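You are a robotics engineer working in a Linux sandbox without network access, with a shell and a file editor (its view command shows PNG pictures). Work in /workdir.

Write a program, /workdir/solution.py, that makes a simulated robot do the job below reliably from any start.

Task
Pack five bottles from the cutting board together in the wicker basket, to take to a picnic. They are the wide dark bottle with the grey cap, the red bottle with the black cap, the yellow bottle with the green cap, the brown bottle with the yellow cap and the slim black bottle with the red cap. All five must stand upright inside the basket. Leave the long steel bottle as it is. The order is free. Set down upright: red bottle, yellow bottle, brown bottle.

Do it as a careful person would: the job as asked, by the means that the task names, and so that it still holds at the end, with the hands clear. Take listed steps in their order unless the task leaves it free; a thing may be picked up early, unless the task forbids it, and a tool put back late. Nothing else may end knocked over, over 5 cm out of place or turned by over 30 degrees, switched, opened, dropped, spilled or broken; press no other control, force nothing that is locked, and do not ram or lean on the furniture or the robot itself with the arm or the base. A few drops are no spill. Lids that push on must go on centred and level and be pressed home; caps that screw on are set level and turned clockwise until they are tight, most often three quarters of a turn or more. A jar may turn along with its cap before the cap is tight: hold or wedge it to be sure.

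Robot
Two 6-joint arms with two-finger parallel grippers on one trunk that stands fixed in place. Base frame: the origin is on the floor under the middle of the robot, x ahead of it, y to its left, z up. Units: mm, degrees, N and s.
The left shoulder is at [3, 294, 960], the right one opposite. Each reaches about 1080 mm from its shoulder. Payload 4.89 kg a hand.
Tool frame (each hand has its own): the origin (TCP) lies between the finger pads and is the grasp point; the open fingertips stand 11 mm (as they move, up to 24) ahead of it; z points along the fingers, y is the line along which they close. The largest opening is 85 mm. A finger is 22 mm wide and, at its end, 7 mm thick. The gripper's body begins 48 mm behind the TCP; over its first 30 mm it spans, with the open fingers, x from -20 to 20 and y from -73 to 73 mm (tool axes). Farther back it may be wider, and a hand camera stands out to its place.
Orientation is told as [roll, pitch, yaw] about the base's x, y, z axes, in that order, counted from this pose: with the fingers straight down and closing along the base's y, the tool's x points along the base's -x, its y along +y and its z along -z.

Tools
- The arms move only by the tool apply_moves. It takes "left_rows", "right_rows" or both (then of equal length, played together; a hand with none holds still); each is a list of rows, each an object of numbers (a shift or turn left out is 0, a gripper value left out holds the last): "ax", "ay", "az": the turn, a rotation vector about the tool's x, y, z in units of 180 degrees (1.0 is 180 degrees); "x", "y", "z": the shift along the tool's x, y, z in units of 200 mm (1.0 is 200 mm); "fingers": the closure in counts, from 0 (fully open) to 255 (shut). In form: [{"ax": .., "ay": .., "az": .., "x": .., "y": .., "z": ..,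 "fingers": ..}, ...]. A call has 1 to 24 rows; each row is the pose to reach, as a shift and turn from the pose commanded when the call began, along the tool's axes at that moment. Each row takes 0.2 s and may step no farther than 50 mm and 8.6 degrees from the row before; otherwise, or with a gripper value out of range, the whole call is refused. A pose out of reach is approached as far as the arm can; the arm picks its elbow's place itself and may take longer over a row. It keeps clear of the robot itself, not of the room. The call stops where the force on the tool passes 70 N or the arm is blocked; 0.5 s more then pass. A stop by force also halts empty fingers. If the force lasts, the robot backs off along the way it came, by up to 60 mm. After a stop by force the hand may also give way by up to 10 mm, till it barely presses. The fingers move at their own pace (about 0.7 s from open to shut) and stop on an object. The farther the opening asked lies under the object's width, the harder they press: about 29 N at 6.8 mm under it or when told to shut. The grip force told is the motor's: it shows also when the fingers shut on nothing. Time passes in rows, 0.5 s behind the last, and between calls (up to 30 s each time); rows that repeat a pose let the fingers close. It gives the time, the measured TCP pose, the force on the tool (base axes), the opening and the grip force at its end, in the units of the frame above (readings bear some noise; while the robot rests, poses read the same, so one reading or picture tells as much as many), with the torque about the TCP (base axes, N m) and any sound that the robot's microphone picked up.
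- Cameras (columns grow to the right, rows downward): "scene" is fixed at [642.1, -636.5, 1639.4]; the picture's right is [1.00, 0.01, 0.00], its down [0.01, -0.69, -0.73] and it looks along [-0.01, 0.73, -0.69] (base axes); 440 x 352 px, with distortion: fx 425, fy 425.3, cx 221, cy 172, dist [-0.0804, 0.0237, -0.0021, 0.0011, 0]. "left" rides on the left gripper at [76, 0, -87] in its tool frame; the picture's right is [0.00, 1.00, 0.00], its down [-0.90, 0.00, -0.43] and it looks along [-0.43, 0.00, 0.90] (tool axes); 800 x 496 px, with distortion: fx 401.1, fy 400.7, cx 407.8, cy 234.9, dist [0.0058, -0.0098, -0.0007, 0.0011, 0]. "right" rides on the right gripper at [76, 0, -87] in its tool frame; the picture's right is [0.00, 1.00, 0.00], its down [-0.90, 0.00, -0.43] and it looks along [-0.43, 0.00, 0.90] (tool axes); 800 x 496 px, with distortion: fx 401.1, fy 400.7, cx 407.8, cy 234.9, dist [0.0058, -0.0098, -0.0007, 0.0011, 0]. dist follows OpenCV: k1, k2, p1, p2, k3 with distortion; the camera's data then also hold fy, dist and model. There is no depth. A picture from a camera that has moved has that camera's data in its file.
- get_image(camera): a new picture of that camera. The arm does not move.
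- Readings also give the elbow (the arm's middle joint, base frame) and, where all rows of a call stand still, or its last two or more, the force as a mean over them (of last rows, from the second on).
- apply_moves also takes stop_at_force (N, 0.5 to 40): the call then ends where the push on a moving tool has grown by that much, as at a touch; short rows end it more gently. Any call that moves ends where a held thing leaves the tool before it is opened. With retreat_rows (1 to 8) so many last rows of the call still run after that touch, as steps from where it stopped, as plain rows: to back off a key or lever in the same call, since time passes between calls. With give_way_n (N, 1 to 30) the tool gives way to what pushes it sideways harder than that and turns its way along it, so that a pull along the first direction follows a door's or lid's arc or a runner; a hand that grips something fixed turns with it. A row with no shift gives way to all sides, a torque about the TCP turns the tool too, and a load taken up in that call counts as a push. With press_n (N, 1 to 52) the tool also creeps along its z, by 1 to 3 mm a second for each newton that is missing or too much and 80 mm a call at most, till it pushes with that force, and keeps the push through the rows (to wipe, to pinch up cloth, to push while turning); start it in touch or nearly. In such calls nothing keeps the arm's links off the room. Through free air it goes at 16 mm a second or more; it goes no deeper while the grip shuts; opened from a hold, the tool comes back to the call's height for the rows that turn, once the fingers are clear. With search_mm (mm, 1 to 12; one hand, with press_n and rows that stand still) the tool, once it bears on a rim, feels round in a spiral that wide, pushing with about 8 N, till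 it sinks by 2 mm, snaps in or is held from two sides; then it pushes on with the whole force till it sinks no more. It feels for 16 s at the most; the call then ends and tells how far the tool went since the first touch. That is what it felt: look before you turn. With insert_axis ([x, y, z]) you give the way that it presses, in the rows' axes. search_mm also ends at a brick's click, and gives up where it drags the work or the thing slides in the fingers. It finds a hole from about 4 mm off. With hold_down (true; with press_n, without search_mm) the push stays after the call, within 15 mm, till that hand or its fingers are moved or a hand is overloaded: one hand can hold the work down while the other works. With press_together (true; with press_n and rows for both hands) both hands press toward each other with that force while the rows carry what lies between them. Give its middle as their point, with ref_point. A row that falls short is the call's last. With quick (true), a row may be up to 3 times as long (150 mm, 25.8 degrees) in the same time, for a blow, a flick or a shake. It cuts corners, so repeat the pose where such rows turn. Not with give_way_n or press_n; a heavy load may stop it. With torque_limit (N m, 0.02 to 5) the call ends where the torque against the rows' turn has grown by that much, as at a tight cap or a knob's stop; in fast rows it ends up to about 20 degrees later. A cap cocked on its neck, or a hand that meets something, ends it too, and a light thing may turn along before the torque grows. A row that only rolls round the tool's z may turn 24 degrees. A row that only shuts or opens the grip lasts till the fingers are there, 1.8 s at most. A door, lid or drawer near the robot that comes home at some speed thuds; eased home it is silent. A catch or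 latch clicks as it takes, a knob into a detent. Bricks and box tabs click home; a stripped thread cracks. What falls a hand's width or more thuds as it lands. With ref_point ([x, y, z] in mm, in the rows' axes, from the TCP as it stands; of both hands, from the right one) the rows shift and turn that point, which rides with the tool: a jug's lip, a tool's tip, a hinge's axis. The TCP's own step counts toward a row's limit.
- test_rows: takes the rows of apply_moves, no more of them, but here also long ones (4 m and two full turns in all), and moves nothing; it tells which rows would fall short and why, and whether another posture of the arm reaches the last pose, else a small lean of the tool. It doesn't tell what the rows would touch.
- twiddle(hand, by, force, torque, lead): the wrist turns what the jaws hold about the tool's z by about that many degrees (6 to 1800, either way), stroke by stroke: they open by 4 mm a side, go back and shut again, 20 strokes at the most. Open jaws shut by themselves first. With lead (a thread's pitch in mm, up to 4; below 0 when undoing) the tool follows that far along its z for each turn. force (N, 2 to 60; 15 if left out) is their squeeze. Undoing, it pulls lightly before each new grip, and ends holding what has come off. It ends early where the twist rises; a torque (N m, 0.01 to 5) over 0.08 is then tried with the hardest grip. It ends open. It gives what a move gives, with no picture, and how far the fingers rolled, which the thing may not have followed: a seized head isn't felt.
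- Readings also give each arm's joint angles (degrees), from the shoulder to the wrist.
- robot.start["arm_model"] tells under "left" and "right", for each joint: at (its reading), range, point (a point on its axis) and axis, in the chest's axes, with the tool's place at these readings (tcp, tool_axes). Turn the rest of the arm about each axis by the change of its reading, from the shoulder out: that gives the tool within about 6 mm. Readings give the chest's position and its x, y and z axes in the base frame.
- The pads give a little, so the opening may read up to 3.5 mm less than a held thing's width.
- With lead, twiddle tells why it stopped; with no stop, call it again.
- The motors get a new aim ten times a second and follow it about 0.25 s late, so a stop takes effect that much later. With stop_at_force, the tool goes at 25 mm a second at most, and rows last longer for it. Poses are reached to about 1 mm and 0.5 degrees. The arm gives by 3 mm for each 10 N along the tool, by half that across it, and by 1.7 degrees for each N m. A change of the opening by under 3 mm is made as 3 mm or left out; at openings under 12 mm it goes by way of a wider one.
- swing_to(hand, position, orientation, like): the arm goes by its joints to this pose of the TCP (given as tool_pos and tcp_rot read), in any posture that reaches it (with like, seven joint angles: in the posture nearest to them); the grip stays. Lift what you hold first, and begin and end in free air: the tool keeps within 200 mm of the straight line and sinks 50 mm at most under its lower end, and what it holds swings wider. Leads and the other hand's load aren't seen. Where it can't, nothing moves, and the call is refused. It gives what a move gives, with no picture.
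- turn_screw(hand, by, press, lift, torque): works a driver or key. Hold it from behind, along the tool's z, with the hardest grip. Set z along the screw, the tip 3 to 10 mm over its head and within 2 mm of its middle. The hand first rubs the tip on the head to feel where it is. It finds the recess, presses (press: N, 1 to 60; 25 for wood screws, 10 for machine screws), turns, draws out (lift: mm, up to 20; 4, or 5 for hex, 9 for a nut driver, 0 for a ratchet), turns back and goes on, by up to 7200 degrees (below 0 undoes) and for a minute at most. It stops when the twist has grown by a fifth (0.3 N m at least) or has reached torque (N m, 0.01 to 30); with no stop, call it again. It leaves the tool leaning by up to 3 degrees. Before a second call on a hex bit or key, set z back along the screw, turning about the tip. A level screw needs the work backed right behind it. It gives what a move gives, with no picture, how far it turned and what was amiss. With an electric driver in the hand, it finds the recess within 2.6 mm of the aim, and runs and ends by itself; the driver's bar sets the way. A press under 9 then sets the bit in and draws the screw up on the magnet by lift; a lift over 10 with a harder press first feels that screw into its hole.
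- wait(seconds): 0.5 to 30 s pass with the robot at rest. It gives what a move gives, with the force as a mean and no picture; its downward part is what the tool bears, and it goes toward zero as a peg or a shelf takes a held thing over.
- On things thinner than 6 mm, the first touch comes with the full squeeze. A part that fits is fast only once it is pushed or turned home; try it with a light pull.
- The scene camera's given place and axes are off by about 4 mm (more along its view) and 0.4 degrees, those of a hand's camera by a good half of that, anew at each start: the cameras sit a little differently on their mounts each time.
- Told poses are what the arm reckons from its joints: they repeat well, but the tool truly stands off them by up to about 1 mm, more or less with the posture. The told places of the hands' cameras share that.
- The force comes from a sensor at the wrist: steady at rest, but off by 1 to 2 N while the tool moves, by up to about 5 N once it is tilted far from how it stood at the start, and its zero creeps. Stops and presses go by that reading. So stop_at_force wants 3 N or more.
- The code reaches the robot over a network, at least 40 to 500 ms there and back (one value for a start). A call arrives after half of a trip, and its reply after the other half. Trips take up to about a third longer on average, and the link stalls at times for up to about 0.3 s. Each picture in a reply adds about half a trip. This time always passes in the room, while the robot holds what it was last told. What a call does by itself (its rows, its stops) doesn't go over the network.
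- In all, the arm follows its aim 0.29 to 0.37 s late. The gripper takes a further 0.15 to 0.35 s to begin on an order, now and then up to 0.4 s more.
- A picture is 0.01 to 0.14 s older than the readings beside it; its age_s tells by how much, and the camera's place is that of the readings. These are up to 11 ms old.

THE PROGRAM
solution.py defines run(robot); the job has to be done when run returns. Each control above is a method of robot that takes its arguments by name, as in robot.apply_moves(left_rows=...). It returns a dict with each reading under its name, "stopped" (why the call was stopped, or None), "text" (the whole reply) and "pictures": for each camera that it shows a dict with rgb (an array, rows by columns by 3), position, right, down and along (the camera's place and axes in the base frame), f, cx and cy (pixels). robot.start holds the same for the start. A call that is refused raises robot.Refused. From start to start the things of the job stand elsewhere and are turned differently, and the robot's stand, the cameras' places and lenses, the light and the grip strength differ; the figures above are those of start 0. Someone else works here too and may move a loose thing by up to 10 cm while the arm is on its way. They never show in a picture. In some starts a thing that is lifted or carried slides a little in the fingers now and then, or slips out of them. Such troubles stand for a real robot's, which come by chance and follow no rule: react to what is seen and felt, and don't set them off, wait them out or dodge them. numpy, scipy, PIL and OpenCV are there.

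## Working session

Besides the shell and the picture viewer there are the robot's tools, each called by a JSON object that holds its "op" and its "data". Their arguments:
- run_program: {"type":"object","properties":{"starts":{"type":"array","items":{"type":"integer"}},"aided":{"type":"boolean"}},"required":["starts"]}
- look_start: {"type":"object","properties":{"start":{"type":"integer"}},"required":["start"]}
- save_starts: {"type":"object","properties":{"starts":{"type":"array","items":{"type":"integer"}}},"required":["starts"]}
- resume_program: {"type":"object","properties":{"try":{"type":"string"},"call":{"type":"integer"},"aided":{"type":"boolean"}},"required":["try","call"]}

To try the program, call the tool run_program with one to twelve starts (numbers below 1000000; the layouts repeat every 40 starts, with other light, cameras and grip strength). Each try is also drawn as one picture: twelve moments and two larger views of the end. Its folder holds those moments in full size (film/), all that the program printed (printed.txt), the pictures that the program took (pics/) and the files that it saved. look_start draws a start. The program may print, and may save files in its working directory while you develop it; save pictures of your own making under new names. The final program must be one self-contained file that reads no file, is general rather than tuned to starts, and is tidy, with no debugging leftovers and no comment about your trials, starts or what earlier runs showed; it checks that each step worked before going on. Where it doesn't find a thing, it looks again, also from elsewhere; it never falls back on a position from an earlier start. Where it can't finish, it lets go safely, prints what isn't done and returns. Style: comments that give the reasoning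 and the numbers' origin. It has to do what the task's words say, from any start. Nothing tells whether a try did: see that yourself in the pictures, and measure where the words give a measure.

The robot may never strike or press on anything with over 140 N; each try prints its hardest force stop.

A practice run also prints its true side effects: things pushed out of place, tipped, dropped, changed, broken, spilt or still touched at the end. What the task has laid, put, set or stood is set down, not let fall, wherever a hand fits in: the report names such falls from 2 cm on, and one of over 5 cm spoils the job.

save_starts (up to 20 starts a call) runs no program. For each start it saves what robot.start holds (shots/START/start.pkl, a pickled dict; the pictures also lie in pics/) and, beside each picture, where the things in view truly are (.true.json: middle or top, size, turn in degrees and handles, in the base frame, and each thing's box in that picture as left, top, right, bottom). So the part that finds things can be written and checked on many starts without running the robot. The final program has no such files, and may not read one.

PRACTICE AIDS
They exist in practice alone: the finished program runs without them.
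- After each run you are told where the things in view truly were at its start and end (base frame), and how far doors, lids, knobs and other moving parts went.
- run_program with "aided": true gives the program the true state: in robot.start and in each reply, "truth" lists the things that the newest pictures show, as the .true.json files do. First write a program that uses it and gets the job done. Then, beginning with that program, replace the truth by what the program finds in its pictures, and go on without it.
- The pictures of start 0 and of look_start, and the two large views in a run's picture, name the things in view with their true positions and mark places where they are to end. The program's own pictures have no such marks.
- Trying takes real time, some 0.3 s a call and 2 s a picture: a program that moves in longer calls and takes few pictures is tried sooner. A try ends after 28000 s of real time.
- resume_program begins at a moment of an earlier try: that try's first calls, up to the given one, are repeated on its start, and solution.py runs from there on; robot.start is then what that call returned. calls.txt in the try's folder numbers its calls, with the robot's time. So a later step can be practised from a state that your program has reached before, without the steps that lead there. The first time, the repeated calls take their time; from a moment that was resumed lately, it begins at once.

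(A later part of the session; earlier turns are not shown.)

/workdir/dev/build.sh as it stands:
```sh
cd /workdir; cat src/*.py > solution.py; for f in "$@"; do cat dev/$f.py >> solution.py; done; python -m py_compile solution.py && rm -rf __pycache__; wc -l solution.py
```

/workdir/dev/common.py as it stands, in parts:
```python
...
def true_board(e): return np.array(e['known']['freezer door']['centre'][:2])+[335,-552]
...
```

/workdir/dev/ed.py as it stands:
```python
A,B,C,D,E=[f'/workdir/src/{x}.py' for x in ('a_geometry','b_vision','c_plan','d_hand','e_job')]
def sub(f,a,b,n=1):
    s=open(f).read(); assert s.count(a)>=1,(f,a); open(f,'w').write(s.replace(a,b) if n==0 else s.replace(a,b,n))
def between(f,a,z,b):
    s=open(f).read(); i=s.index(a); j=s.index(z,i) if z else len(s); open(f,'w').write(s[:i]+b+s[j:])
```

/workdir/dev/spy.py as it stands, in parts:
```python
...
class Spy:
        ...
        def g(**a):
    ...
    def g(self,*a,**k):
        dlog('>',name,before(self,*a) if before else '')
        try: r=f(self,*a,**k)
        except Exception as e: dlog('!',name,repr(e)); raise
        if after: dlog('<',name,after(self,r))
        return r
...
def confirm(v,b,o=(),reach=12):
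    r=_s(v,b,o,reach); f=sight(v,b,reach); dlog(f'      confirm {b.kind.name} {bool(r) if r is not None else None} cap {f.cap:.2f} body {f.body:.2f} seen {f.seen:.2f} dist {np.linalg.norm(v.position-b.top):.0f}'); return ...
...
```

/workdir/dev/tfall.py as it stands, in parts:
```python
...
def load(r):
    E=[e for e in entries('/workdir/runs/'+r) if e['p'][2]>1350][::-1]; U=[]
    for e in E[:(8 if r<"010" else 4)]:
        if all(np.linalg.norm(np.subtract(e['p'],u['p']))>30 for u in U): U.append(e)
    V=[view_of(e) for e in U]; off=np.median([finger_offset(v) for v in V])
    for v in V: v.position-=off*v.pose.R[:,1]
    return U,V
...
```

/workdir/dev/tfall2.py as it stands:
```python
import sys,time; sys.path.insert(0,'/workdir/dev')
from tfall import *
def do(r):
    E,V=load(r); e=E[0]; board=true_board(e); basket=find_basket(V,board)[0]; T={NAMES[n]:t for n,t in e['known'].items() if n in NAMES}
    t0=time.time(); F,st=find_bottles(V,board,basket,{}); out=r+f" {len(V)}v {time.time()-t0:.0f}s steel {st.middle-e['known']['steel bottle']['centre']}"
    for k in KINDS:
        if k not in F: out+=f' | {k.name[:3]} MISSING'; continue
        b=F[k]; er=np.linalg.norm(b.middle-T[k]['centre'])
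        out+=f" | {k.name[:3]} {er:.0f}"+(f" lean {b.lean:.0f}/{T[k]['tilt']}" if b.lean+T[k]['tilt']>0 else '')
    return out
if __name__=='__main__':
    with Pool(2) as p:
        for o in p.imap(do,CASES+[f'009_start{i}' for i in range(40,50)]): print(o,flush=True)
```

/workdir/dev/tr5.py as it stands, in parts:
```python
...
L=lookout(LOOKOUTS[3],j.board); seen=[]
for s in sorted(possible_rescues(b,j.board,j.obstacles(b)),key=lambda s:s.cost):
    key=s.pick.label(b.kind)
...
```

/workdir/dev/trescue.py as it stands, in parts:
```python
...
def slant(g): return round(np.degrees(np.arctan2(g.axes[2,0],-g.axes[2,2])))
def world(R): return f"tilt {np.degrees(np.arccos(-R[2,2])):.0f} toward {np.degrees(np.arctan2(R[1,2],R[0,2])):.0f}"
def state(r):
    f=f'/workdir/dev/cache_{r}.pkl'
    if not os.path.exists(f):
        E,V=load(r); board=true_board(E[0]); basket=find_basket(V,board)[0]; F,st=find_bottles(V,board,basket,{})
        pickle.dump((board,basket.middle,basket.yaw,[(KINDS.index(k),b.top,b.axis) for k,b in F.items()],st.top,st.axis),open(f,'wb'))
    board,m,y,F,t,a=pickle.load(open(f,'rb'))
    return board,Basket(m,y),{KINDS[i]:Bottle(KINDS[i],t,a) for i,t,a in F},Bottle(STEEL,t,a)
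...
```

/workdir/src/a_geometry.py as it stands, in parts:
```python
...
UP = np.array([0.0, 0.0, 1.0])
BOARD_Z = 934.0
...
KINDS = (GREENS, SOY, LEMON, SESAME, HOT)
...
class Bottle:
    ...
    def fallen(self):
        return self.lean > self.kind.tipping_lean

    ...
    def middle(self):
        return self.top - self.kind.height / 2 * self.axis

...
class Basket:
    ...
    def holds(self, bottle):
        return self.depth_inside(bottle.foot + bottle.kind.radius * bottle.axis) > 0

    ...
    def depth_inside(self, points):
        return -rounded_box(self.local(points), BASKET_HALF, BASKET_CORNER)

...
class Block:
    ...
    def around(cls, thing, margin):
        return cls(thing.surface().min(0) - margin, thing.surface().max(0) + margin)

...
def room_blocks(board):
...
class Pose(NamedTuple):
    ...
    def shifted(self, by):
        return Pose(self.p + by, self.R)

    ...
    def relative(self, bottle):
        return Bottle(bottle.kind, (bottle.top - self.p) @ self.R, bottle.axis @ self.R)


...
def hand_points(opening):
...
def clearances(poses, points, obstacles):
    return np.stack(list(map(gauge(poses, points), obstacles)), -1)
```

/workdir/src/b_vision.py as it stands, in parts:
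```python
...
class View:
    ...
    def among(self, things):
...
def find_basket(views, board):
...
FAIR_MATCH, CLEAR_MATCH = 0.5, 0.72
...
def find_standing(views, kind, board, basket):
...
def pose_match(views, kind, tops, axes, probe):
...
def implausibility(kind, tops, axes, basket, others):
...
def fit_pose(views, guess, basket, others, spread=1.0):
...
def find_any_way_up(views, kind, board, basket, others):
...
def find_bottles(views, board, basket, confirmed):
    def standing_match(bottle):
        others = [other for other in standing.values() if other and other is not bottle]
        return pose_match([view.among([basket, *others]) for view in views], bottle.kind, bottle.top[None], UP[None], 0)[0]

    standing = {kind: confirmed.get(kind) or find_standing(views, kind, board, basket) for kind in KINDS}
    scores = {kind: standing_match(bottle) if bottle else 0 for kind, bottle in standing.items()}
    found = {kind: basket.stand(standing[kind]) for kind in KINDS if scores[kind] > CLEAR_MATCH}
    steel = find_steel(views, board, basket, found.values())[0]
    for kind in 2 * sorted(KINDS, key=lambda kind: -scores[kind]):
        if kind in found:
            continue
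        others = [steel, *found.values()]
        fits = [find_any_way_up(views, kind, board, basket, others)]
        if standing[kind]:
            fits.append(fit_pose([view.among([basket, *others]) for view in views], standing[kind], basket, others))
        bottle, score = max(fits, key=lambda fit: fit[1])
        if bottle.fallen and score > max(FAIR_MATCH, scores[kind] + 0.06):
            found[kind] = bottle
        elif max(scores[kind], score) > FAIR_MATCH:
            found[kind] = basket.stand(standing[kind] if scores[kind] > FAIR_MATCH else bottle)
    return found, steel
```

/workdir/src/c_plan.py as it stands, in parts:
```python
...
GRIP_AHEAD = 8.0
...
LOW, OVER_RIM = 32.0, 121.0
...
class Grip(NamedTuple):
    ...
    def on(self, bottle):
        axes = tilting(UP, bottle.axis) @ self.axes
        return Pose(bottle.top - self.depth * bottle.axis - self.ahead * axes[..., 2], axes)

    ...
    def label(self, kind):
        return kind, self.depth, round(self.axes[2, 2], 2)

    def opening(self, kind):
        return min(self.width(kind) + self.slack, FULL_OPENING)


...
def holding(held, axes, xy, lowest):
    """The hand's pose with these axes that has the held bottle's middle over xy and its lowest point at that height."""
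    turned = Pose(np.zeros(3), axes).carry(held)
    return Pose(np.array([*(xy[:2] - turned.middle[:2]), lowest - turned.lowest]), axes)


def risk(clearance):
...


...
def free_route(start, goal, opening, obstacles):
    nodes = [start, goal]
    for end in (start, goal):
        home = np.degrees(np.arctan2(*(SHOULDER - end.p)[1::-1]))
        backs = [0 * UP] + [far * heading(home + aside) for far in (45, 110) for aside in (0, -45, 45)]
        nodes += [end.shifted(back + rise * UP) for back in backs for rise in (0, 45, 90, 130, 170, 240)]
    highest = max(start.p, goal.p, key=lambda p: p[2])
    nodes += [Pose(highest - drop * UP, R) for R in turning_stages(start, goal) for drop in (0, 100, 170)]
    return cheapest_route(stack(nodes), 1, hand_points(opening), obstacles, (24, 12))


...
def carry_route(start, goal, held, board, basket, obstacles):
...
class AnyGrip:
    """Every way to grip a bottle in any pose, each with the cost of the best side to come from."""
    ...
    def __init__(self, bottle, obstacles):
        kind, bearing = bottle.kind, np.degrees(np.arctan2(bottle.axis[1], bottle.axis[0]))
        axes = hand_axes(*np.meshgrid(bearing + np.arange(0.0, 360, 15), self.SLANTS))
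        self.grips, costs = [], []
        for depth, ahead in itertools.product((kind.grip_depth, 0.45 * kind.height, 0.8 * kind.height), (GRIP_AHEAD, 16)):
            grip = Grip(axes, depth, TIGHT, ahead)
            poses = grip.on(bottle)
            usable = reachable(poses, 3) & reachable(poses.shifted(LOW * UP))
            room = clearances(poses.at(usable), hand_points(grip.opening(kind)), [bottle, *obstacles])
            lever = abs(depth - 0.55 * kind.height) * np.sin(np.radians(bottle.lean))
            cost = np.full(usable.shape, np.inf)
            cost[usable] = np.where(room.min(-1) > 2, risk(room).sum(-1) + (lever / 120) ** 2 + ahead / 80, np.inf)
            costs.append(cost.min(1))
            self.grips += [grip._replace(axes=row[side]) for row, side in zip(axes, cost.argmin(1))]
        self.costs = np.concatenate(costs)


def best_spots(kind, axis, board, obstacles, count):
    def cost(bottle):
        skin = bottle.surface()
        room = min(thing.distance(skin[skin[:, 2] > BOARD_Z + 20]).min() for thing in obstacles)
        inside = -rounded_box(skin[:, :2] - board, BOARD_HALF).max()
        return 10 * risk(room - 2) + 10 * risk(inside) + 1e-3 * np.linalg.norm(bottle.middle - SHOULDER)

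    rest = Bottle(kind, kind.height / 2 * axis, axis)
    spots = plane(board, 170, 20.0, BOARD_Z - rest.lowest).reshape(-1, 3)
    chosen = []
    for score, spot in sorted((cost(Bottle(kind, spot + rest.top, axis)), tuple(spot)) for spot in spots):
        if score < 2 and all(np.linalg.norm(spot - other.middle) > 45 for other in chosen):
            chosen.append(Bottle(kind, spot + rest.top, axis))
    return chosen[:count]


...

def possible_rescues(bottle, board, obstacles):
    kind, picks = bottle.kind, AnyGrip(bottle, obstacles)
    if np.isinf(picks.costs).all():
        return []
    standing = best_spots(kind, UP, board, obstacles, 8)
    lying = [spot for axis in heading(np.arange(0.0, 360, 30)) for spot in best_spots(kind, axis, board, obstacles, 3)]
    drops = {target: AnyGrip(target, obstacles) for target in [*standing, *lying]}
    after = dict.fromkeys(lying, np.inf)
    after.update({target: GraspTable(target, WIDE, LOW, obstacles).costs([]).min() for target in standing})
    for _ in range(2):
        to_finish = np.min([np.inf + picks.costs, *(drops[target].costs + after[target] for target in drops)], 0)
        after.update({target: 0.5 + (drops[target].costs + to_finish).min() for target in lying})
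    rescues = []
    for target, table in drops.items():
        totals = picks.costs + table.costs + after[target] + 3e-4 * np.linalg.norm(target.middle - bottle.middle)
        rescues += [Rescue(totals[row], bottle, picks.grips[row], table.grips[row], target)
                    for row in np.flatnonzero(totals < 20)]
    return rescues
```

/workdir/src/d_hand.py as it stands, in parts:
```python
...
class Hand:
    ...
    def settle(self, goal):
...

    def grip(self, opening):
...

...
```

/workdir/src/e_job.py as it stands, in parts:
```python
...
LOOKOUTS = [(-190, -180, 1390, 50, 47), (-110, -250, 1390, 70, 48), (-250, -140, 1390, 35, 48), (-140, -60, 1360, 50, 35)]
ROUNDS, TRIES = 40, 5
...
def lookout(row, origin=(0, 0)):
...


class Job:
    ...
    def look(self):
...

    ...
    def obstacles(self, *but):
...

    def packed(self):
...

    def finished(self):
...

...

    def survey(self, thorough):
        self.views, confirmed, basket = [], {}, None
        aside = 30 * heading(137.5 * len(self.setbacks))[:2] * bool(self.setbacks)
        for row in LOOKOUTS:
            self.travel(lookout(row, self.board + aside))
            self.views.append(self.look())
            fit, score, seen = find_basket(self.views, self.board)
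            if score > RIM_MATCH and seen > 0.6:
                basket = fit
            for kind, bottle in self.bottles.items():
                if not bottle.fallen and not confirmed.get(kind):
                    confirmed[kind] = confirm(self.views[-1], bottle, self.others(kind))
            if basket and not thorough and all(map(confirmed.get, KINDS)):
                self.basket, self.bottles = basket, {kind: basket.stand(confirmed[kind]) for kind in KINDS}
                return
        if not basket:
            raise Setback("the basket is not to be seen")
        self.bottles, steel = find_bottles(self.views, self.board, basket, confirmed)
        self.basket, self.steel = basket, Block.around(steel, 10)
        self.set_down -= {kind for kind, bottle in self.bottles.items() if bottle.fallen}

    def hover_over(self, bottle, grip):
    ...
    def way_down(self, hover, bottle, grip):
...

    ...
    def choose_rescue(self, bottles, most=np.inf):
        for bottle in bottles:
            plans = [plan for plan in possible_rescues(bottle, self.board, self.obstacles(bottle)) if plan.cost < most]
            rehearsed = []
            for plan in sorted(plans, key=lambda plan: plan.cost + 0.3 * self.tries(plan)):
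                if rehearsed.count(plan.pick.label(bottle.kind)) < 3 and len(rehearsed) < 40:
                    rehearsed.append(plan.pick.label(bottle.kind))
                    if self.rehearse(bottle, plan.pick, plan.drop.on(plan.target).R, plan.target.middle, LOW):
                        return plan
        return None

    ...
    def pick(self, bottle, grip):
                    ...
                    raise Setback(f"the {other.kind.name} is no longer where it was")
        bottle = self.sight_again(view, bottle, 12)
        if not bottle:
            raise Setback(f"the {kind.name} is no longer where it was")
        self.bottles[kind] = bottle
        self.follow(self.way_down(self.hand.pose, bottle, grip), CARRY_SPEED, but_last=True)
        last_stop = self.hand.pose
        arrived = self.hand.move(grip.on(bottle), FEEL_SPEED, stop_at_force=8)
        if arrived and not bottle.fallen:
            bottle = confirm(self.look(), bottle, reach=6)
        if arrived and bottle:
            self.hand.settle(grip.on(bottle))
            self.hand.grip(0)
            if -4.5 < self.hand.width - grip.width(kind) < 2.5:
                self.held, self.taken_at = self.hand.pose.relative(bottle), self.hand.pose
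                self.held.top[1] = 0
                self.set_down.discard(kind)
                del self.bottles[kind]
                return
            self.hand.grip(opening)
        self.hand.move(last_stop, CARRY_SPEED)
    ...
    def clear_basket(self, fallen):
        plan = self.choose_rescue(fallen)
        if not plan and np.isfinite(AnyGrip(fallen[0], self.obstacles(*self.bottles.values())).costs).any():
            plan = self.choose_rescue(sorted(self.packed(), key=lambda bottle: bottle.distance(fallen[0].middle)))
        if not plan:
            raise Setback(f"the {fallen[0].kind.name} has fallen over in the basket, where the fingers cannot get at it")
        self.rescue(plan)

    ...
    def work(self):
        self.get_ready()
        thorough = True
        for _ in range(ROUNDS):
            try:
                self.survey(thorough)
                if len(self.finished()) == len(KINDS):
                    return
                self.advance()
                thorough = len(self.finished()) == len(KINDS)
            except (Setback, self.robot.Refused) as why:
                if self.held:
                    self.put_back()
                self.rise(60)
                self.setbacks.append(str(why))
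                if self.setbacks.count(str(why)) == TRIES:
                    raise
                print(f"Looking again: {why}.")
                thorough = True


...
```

View /workdir/dev/o.png

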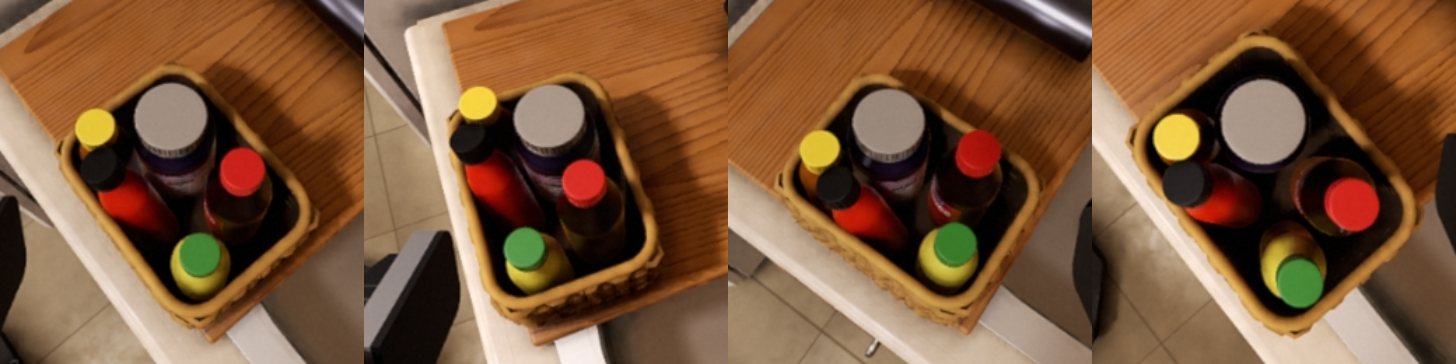

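```bash
cd /workdir && grep -B7 "^! pick" runs/015_start59/dev.log | cut -c1-230 | sed -n '1,26p'; cat > dev/tr7.py <<'E'
import sys,time; sys.path.insert(0,'/workdir/dev')
from tfall import *
for r in ('014_start80','010_start80'):
    E,V=load(r); e=E[0]; board=true_board(e); basket=find_basket(V,board)[0]
    S={k:b for k in KINDS if (b:=find_standing(V,k,board,basket))}
    for k,b in S.items():
        O=[o for o in S.values() if o is not b]; W=[v.among([basket,*O]) for v in V]
        s=pose_match(W,k,b.top[None],UP[None],0)[0]; im=implausibility(k,b.top[None],UP[None],basket,O)[0]
        f,fs=fit_pose(W,b,basket,O); g,gs=find_any_way_up(V,k,board,basket,O)
        print(r,k.name,f'stand {s:.2f} impl {im:.2f} fit {fs:.2f} lean {f.lean:.0f} any {gs:.2f} lean {g.lean:.0f}')
E
python dev/tr7.py
```

```text
    [142] apply_moves t=689.1 p=[679.7, -76.5, 1143.8] o=[0.0, -19.9, -179.8] w=45.1 F=[-0.6, -0.3, -0.5] T=[0.03, -0.03, 0.0]  
    [143] picture 35
      confirm brown bottle True cap 0.60 body 1.00 seen 1.00 dist 166
    [144] apply_moves t=692.9 p=[658.5, -76.3, 1086.0] o=[0.0, -20.0, -179.8] w=45.1 F=[0.1, -0.6, -0.2] T=[0.08, 0.04, -0.01]  
    [145] picture 36
      confirm brown bottle None cap 0.27 body 1.00 seen 0.78 dist 116
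    [146] apply_moves t=695.6 p=[679.6, -76.7, 1144.1] o=[0.0, -19.9, -179.8] w=45.1 F=[-0.7, -0.7, -0.7] T=[0.07, -0.05, -0.04]  
! pick Setback('the brown bottle was not between the fingers')
--
    [181] apply_moves t=809.7 p=[606.0, -62.8, 1148.7] o=[-0.1, -49.9, -15.0] w=45.1 F=[-0.1, -0.2, -0.1] T=[0.02, 0.03, -0.03]  
    [182] picture 47
      confirm brown bottle True cap 0.68 body 0.99 seen 1.00 dist 177
    [183] apply_moves t=814.3 p=[652.3, -75.7, 1084.1] o=[-0.1, -49.8, -14.6] w=45.1 F=[-0.6, -0.6, 0.5] T=[0.07, 0.02, 0.01]  
    [184] picture 48
      confirm brown bottle None cap 0.22 body 1.00 seen 0.89 dist 122
    [185] apply_moves t=817.4 p=[605.5, -63.1, 1148.3] o=[0.0, -49.9, -15.1] w=45.1 F=[0.0, -0.5, 0.1] T=[0.06, 0.05, -0.03]  
! pick Setback('the brown bottle was not between the fingers')
--
    [221] apply_moves t=923.5 p=[592.1, -62.5, 1148.6] o=[0.4, -70.0, -15.1] w=45.1 F=[-0.2, -0.1, 0.1] T=[0.02, 0.06, -0.06]  
    [222] picture 59
      confirm brown bottle True cap 0.52 body 1.00 seen 1.00 dist 173
    [223] apply_moves t=928.5 p=[653.5, -79.2, 1081.9] o=[0.5, -70.0, -15.2] w=45.1 F=[-0.6, -1.1, 0.1] T=[0.07, 0.05, 0.07]  
    [224] picture 60
      confirm brown bottle None cap 0.18 body 1.00 seen 0.78 dist 125
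    [225] apply_moves t=931.8 p=[592.4, -62.1, 1148.4] o=[-0.5, -70.1, -14.6] w=45.1 F=[-0.1, -0.7, 0.5] T=[0.08, 0.12, -0.02]  
! pick Setback('the brown bottle was not between the fingers')
014_start80 wide dark bottle stand 0.73 impl 0.00 fit 0.78 lean 2 any 0.48 lean 90
014_start80 slim black bottle stand 0.87 impl 0.00 fit 0.88 lean 1 any 0.88 lean 1
014_start80 yellow bottle stand 0.77 impl 0.00 fit 0.84 lean 3 any 0.84 lean 2
014_start80 red bottle stand 0.77 impl 0.00 fit 0.82 lean 4 any 0.87 lean 13
010_start80 wide dark bottle stand 0.72 impl 0.00 fit 0.78 lean 2 any 0.48 lean 90
010_start80 slim black bottle stand 0.44 impl 0.13 fit 0.55 lean 13 any 0.81 lean 41
010_start80 yellow bottle stand 0.81 impl 0.01 fit 0.87 lean 4 any 0.87 lean 4
010_start80 red bottle stand 0.66 impl 0.00 fit 0.75 lean 2 any 0.53 lean 19
```

```bash
cd /workdir && python - <<'X'
import sys; sys.path.insert(0,'dev')
from ed import *
sub(A,"return self.lean > self.kind.tipping_lean","return self.lean > 8")
sub(B,"if bottle.fallen and score > max(","if bottle.lean > kind.tipping_lean and score > max(")
sub(B,"""    return found, steel
""","""    for bottle in sorted(found.values(), key=lambda bottle: -bottle.lean):
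        pass
    return found, steel
""")
between(B,"    for bottle in sorted(found.values(), key=lambda bottle: -bottle.lean):",None,'''    suspects = []
    for kind, bottle in found.items():
        others = [steel, *(other for other in found.values() if other is not bottle)]
        if not bottle.fallen and implausibility(kind, bottle.top[None], UP[None], basket, others)[0] > 0.05:
            suspects.append(find_any_way_up(views, kind, board, basket, others))
    bottle, score = max(suspects, key=lambda fit: fit[1], default=(None, 0))
    if score > FAIR_MATCH and bottle.fallen:
        found[bottle.kind] = bottle
    return found, steel
''')
sub(E,"""        if arrived and not bottle.fallen:
            bottle = confirm(self.look(), bottle, reach=6)
        if arrived and bottle:
            self.hand.settle(grip.on(bottle))
""","""        seen = arrived and (bottle.fallen and bottle or confirm(self.look(), bottle, reach=6))
        if seen is not False:
            bottle = seen or bottle
            self.hand.settle(grip.on(bottle))
""")
sub(E,"""    def survey(self, thorough):
""","""    def survey(self):
        thorough = self.setbacks or len(self.finished()) == len(KINDS)
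""")
sub(E,"        thorough = True\n        for _ in range(ROUNDS):","        for _ in range(ROUNDS):")
sub(E,"self.survey(thorough)","self.survey()")
sub(E,"                thorough = len(self.finished()) == len(KINDS)\n","")
sub(E,"""                print(f"Looking again: {why}.")
                thorough = True
""","""                print(f"Looking again: {why}.")
""")
sub(C,"def best_spots(kind, axis, board, obstacles, count):","def best_spots(kind, axis, board, basket, obstacles, count):")
sub(C,"""    chosen = []
    for score, spot in sorted((cost(Bottle(kind, spot + rest.top, axis)), tuple(spot)) for spot in spots):
""","""    spots, chosen = spots[basket.depth_inside(spots) < 0], []
    for score, spot in sorted((cost(Bottle(kind, spot + rest.top, axis)), tuple(spot)) for spot in spots):
""")
sub(C,"def possible_rescues(bottle, board, obstacles):","def possible_rescues(bottle, board, basket, obstacles):")
sub(C,"best_spots(kind, UP, board, obstacles, 8)","best_spots(kind, UP, board, basket, obstacles, 8)")
sub(C,"best_spots(kind, axis, board, obstacles, 3)","best_spots(kind, axis, board, basket, obstacles, 3)")
sub(E,"possible_rescues(bottle, self.board, self.obstacles(bottle))","possible_rescues(bottle, self.board, self.basket, self.obstacles(bottle))")
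X
sed -i 's/possible_rescues(b,j.board,j.obs/possible_rescues(b,j.board,j.basket,j.obs/' dev/tr5.py
sed -i "s/CASES+\[f'009_start{i}' for i in range(40,50)\]/sys.argv[1:] or CASES+[f'009_start{i}' for i in range(40,50)]/" dev/tfall2.py
sed -i 's/if j.robot.start\[.clock.\]>1: j.set_down=set(KINDS)-set(LOOSE)/if j.robot.start["clock"]>1: j.set_down=set(KINDS)-set(LOOSE); j.setbacks.append("resumed")/' dev/spy.py
export OMP_NUM_THREADS=1; python dev/tfall2.py 014_start80 010_start80 016_start53 013_start56 009_start43 010_start59
cat > dev/tr8.py <<'E'
import sys,time; sys.path.insert(0,'/workdir/dev')
from trescue import *
r=sys.argv[1]
j=Job.__new__(Job); j.tried_grips=[]; j.board,j.basket,j.bottles,st=state(r); j.room=room_blocks(j.board); j.steel=Block.around(st,10)
j.bottles={k:b for k,b in j.bottles.items() if b.fallen or not j.basket.holds(b)}
b=[b for b in j.bottles.values() if b.fallen][0]; print(b.middle,b.axis*100,len(j.bottles)); P=AnyGrip(b,j.obstacles(b)); print(np.sort(P.costs)[:5]*100)
L=lookout(LOOKOUTS[3],j.board); seen=[]
for s in sorted(possible_rescues(b,j.board,j.basket,j.obstacles(b)),key=lambda s:s.cost):
    key=s.pick.label(b.kind)
    if seen.count(key)>=1: continue
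    seen.append(key); g=s.pick.on(b); h=j.hover_over(b,s.pick); held=g.relative(b); d=s.drop.on(s.target)
    w=h and j.way_down(h,b,s.pick); c=carry_route(g,holding(held,d.R,s.target.middle,BOARD_Z+LOW),held,j.board,j.basket,j.obstacles(b)); t=h and free_route(L,h,85.3,j.obstacles())
    print(f"{s.cost:.2f} d {s.pick.depth:.0f}/{s.pick.ahead:.0f} sl {slant(s.pick)} pick {world(g.R)} room {clearances(g,hand_points(s.pick.opening(b.kind)),j.obstacles()).min():.1f} drop {world(d.R)} T {s.target.middle[:2]} {s.target.axis*100} hover {h and h.p-g.p} way {bool(w)} carry {bool(c)} travel {bool(t)}")
    if len(seen)>8: break
E
python dev/tr8.py 015_start59
```

```text
014_start80 4v 12s steel [0. 3. 1.] | wid 5 | sli 4 | yel 5 | bro 3 | red 8 lean 14/18
010_start80 4v 12s steel [-1.  3.  1.] | wid 3 | sli 5 lean 41/41 | yel 3 lean 0/4 | bro 6 lean 0/2 | red 5 lean 17/20
016_start53 4v 4s steel [5. 4. 1.] | wid 1 | sli 1 | yel 1 | bro 1 | red 1
013_start56 4v 9s steel [-6. -4.  1.] | wid 5 | sli 4 | yel 5 | bro 4 | red 4
009_start43 2v 5s steel [2. 5. 2.] | wid 4 | sli 4 | yel 4 | bro 11 | red 4
010_start59 4v 12s steel [-1.  2.  1.] | wid 1 | sli 1 | yel 4 lean 55/56 | bro 0 | red 1
[ 678. -155. 1000.] [-81. -11.  58.] 4
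[inf inf inf inf inf]
```

```bash
cd /workdir && python - <<'X'
import sys; sys.path.insert(0,'dev')
from ed import *
sub(C,"itertools.product((kind.grip_depth, 0.45 * kind.height, 0.8 * kind.height), (GRIP_AHEAD, 16)):","itertools.product([kind.grip_depth, *kind.height * np.array([0.45, 0.62, 0.8])], (GRIP_AHEAD, 16)):")
sub(C,"np.where(room.min(-1) > 2, risk(room)","np.where(room.min(-1) > 0, risk(room)")
X
export OMP_NUM_THREADS=1; python dev/tr8.py 015_start59; python dev/tr8.py 010_start59
```

```text
[ 678. -155. 1000.] [-81. -11.  58.] 4
[115. 146. 182.  inf  inf]
2.13 d 87/16 sl 60 pick tilt 50 toward -70 room 1.2 drop tilt 60 toward 105 T [ 840. -158.] [  0.   0. 100.] hover [-15.  43. 149.] way False carry True travel True
3.61 d 87/16 sl 70 pick tilt 54 toward -82 room 1.0 drop tilt 25 toward -35 T [780. 102.] [-100.    0.    0.] hover [ -7.  48. 150.] way False carry False travel True
4.36 d 112/16 sl 60 pick tilt 50 toward -70 room 0.1 drop tilt 30 toward 0 T [820. 142.] [-100.    0.    0.] hover [-15.  43. 163.] way True carry False travel True
[ 678. -155. 1000.] [-81. -10.  58.] 2
[ 69.  78. 100. 172.  inf]
1.17 d 87/16 sl 70 pick tilt 54 toward -82 room 4.7 drop tilt 70 toward 0 T [680. 122.] [  0.   0. 100.] hover [ -7.  48. 150.] way False carry True travel True
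1.48 d 87/16 sl 60 pick tilt 50 toward -71 room 2.0 drop tilt 60 toward 0 T [680. 122.] [  0.   0. 100.] hover [-15.  43. 149.] way False carry True travel True
2.34 d 112/16 sl 60 pick tilt 50 toward -71 room 0.0 drop tilt 60 toward 0 T [680. 122.] [  0.   0. 100.] hover [-15.  43. 163.] way True carry True travel True
2.38 d 63/16 sl 80 pick tilt 60 toward -92 room 3.7 drop tilt 10 toward 0 T [720. 142.] [-100.    0.    0.] hover None way False carry True travel False
```

```bash
cd /workdir && python - <<'X'
import sys; sys.path.insert(0,'dev')
from ed import *
sub(C,"""    highest = max(start.p""","""        nodes += [end.shifted(-back * end.R[:, 2]) for back in (35, 70, 120)]
    highest = max(start.p""")
X
export OMP_NUM_THREADS=1; python dev/tr8.py 015_start59; python dev/tr8.py 010_start59; sh dev/build.sh spy; grep -n "" runs/015_start59/calls.txt | sed -n '93,94p'; grep -n "^< survey\|^> survey" -A1 runs/015_start59/dev.log | grep apply | cut -c1-90 | head
```

```text
[ 678. -155. 1000.] [-81. -11.  58.] 4
[115. 146. 182.  inf  inf]
2.13 d 87/16 sl 60 pick tilt 50 toward -70 room 1.2 drop tilt 60 toward 105 T [ 840. -158.] [  0.   0. 100.] hover [-15.  43. 149.] way False carry True travel True
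3.61 d 87/16 sl 70 pick tilt 54 toward -82 room 1.0 drop tilt 25 toward -35 T [780. 102.] [-100.    0.    0.] hover [ -7.  48. 150.] way False carry False travel True
4.36 d 112/16 sl 60 pick tilt 50 toward -70 room 0.1 drop tilt 30 toward 0 T [820. 142.] [-100.    0.    0.] hover [-15.  43. 163.] way True carry False travel True
[ 678. -155. 1000.] [-81. -10.  58.] 2
[ 69.  78. 100. 172.  inf]
1.17 d 87/16 sl 70 pick tilt 54 toward -82 room 4.7 drop tilt 70 toward 0 T [680. 122.] [  0.   0. 100.] hover [ -7.  48. 150.] way False carry True travel True
1.48 d 87/16 sl 60 pick tilt 50 toward -71 room 2.0 drop tilt 60 toward 0 T [680. 122.] [  0.   0. 100.] hover [-15.  43. 149.] way False carry True travel True
2.34 d 112/16 sl 60 pick tilt 50 toward -71 room 0.0 drop tilt 60 toward 0 T [680. 122.] [  0.   0. 100.] hover [-15.  43. 163.] way True carry True travel True
2.38 d 63/16 sl 80 pick tilt 60 toward -92 room 3.7 drop tilt 10 toward 0 T [720. 142.] [-100.    0.    0.] hover None way False carry True travel False
1488 solution.py
93:93 260.1 s apply_moves
94:94 261.4 s apply_moves
5-    [4] apply_moves t=264.3 p=[618.2, -188.0, 1390.2] o=[0.1, 47.0, -130.0] w=85.3 F=[0.
57-    [30] apply_moves t=342.6 p=[618.9, -188.1, 1390.6] o=[0.0, 46.8, -130.0] w=85.3 F=[
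113-    [57] apply_moves t=423.9 p=[717.0, -132.9, 1278.6] o=[22.5, -4.3, -12.6] w=85.3 F=
164-    [83] apply_moves t=498.5 p=[618.6, -187.3, 1389.9] o=[0.3, -12.9, 76.9] w=85.3 F=[
212-    [108] apply_moves t=576.0 p=[617.7, -187.9, 1390.1] o=[-6.2, -14.4, 77.7] w=85.3 F
258-    [131] apply_moves t=643.8 p=[635.3, -132.3, 1280.6] o=[25.4, 7.8, -61.5] w=85.3 F=
293-    [148] apply_moves t=702.3 p=[595.3, -168.4, 1290.5] o=[6.6, -11.8, 76.0] w=85.3 F=
340-    [171] apply_moves t=771.0 p=[624.1, -122.5, 1280.4] o=[28.4, 2.9, -63.3] w=85.3 F=
374-    [187] apply_moves t=823.8 p=[612.8, -140.5, 1299.0] o=[27.8, -1.2, -73.3] w=85.3 F
425-    [211] apply_moves t=887.2 p=[635.3, -146.9, 1278.7] o=[31.1, -5.4, -75.7] w=85.3 F
```

```bash
cd /workdir && python - <<'X'
import sys; sys.path.insert(0,'dev')
from ed import *
sub(E,"""        plan = self.choose_rescue(fallen)
        if not plan and np.isfinite(AnyGrip(fallen[0], self.obstacles(*self.bottles.values())).costs).any():
""","""        plan, emptied = self.choose_rescue(fallen), copy.copy(self)
        emptied.bottles = {kind: bottle for kind, bottle in self.bottles.items() if bottle not in self.packed()}
        if not plan and emptied.choose_rescue(fallen):
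""")
X
sh dev/build.sh spy; cp -r src dev/src_v2
```

```text
1489 solution.py
```

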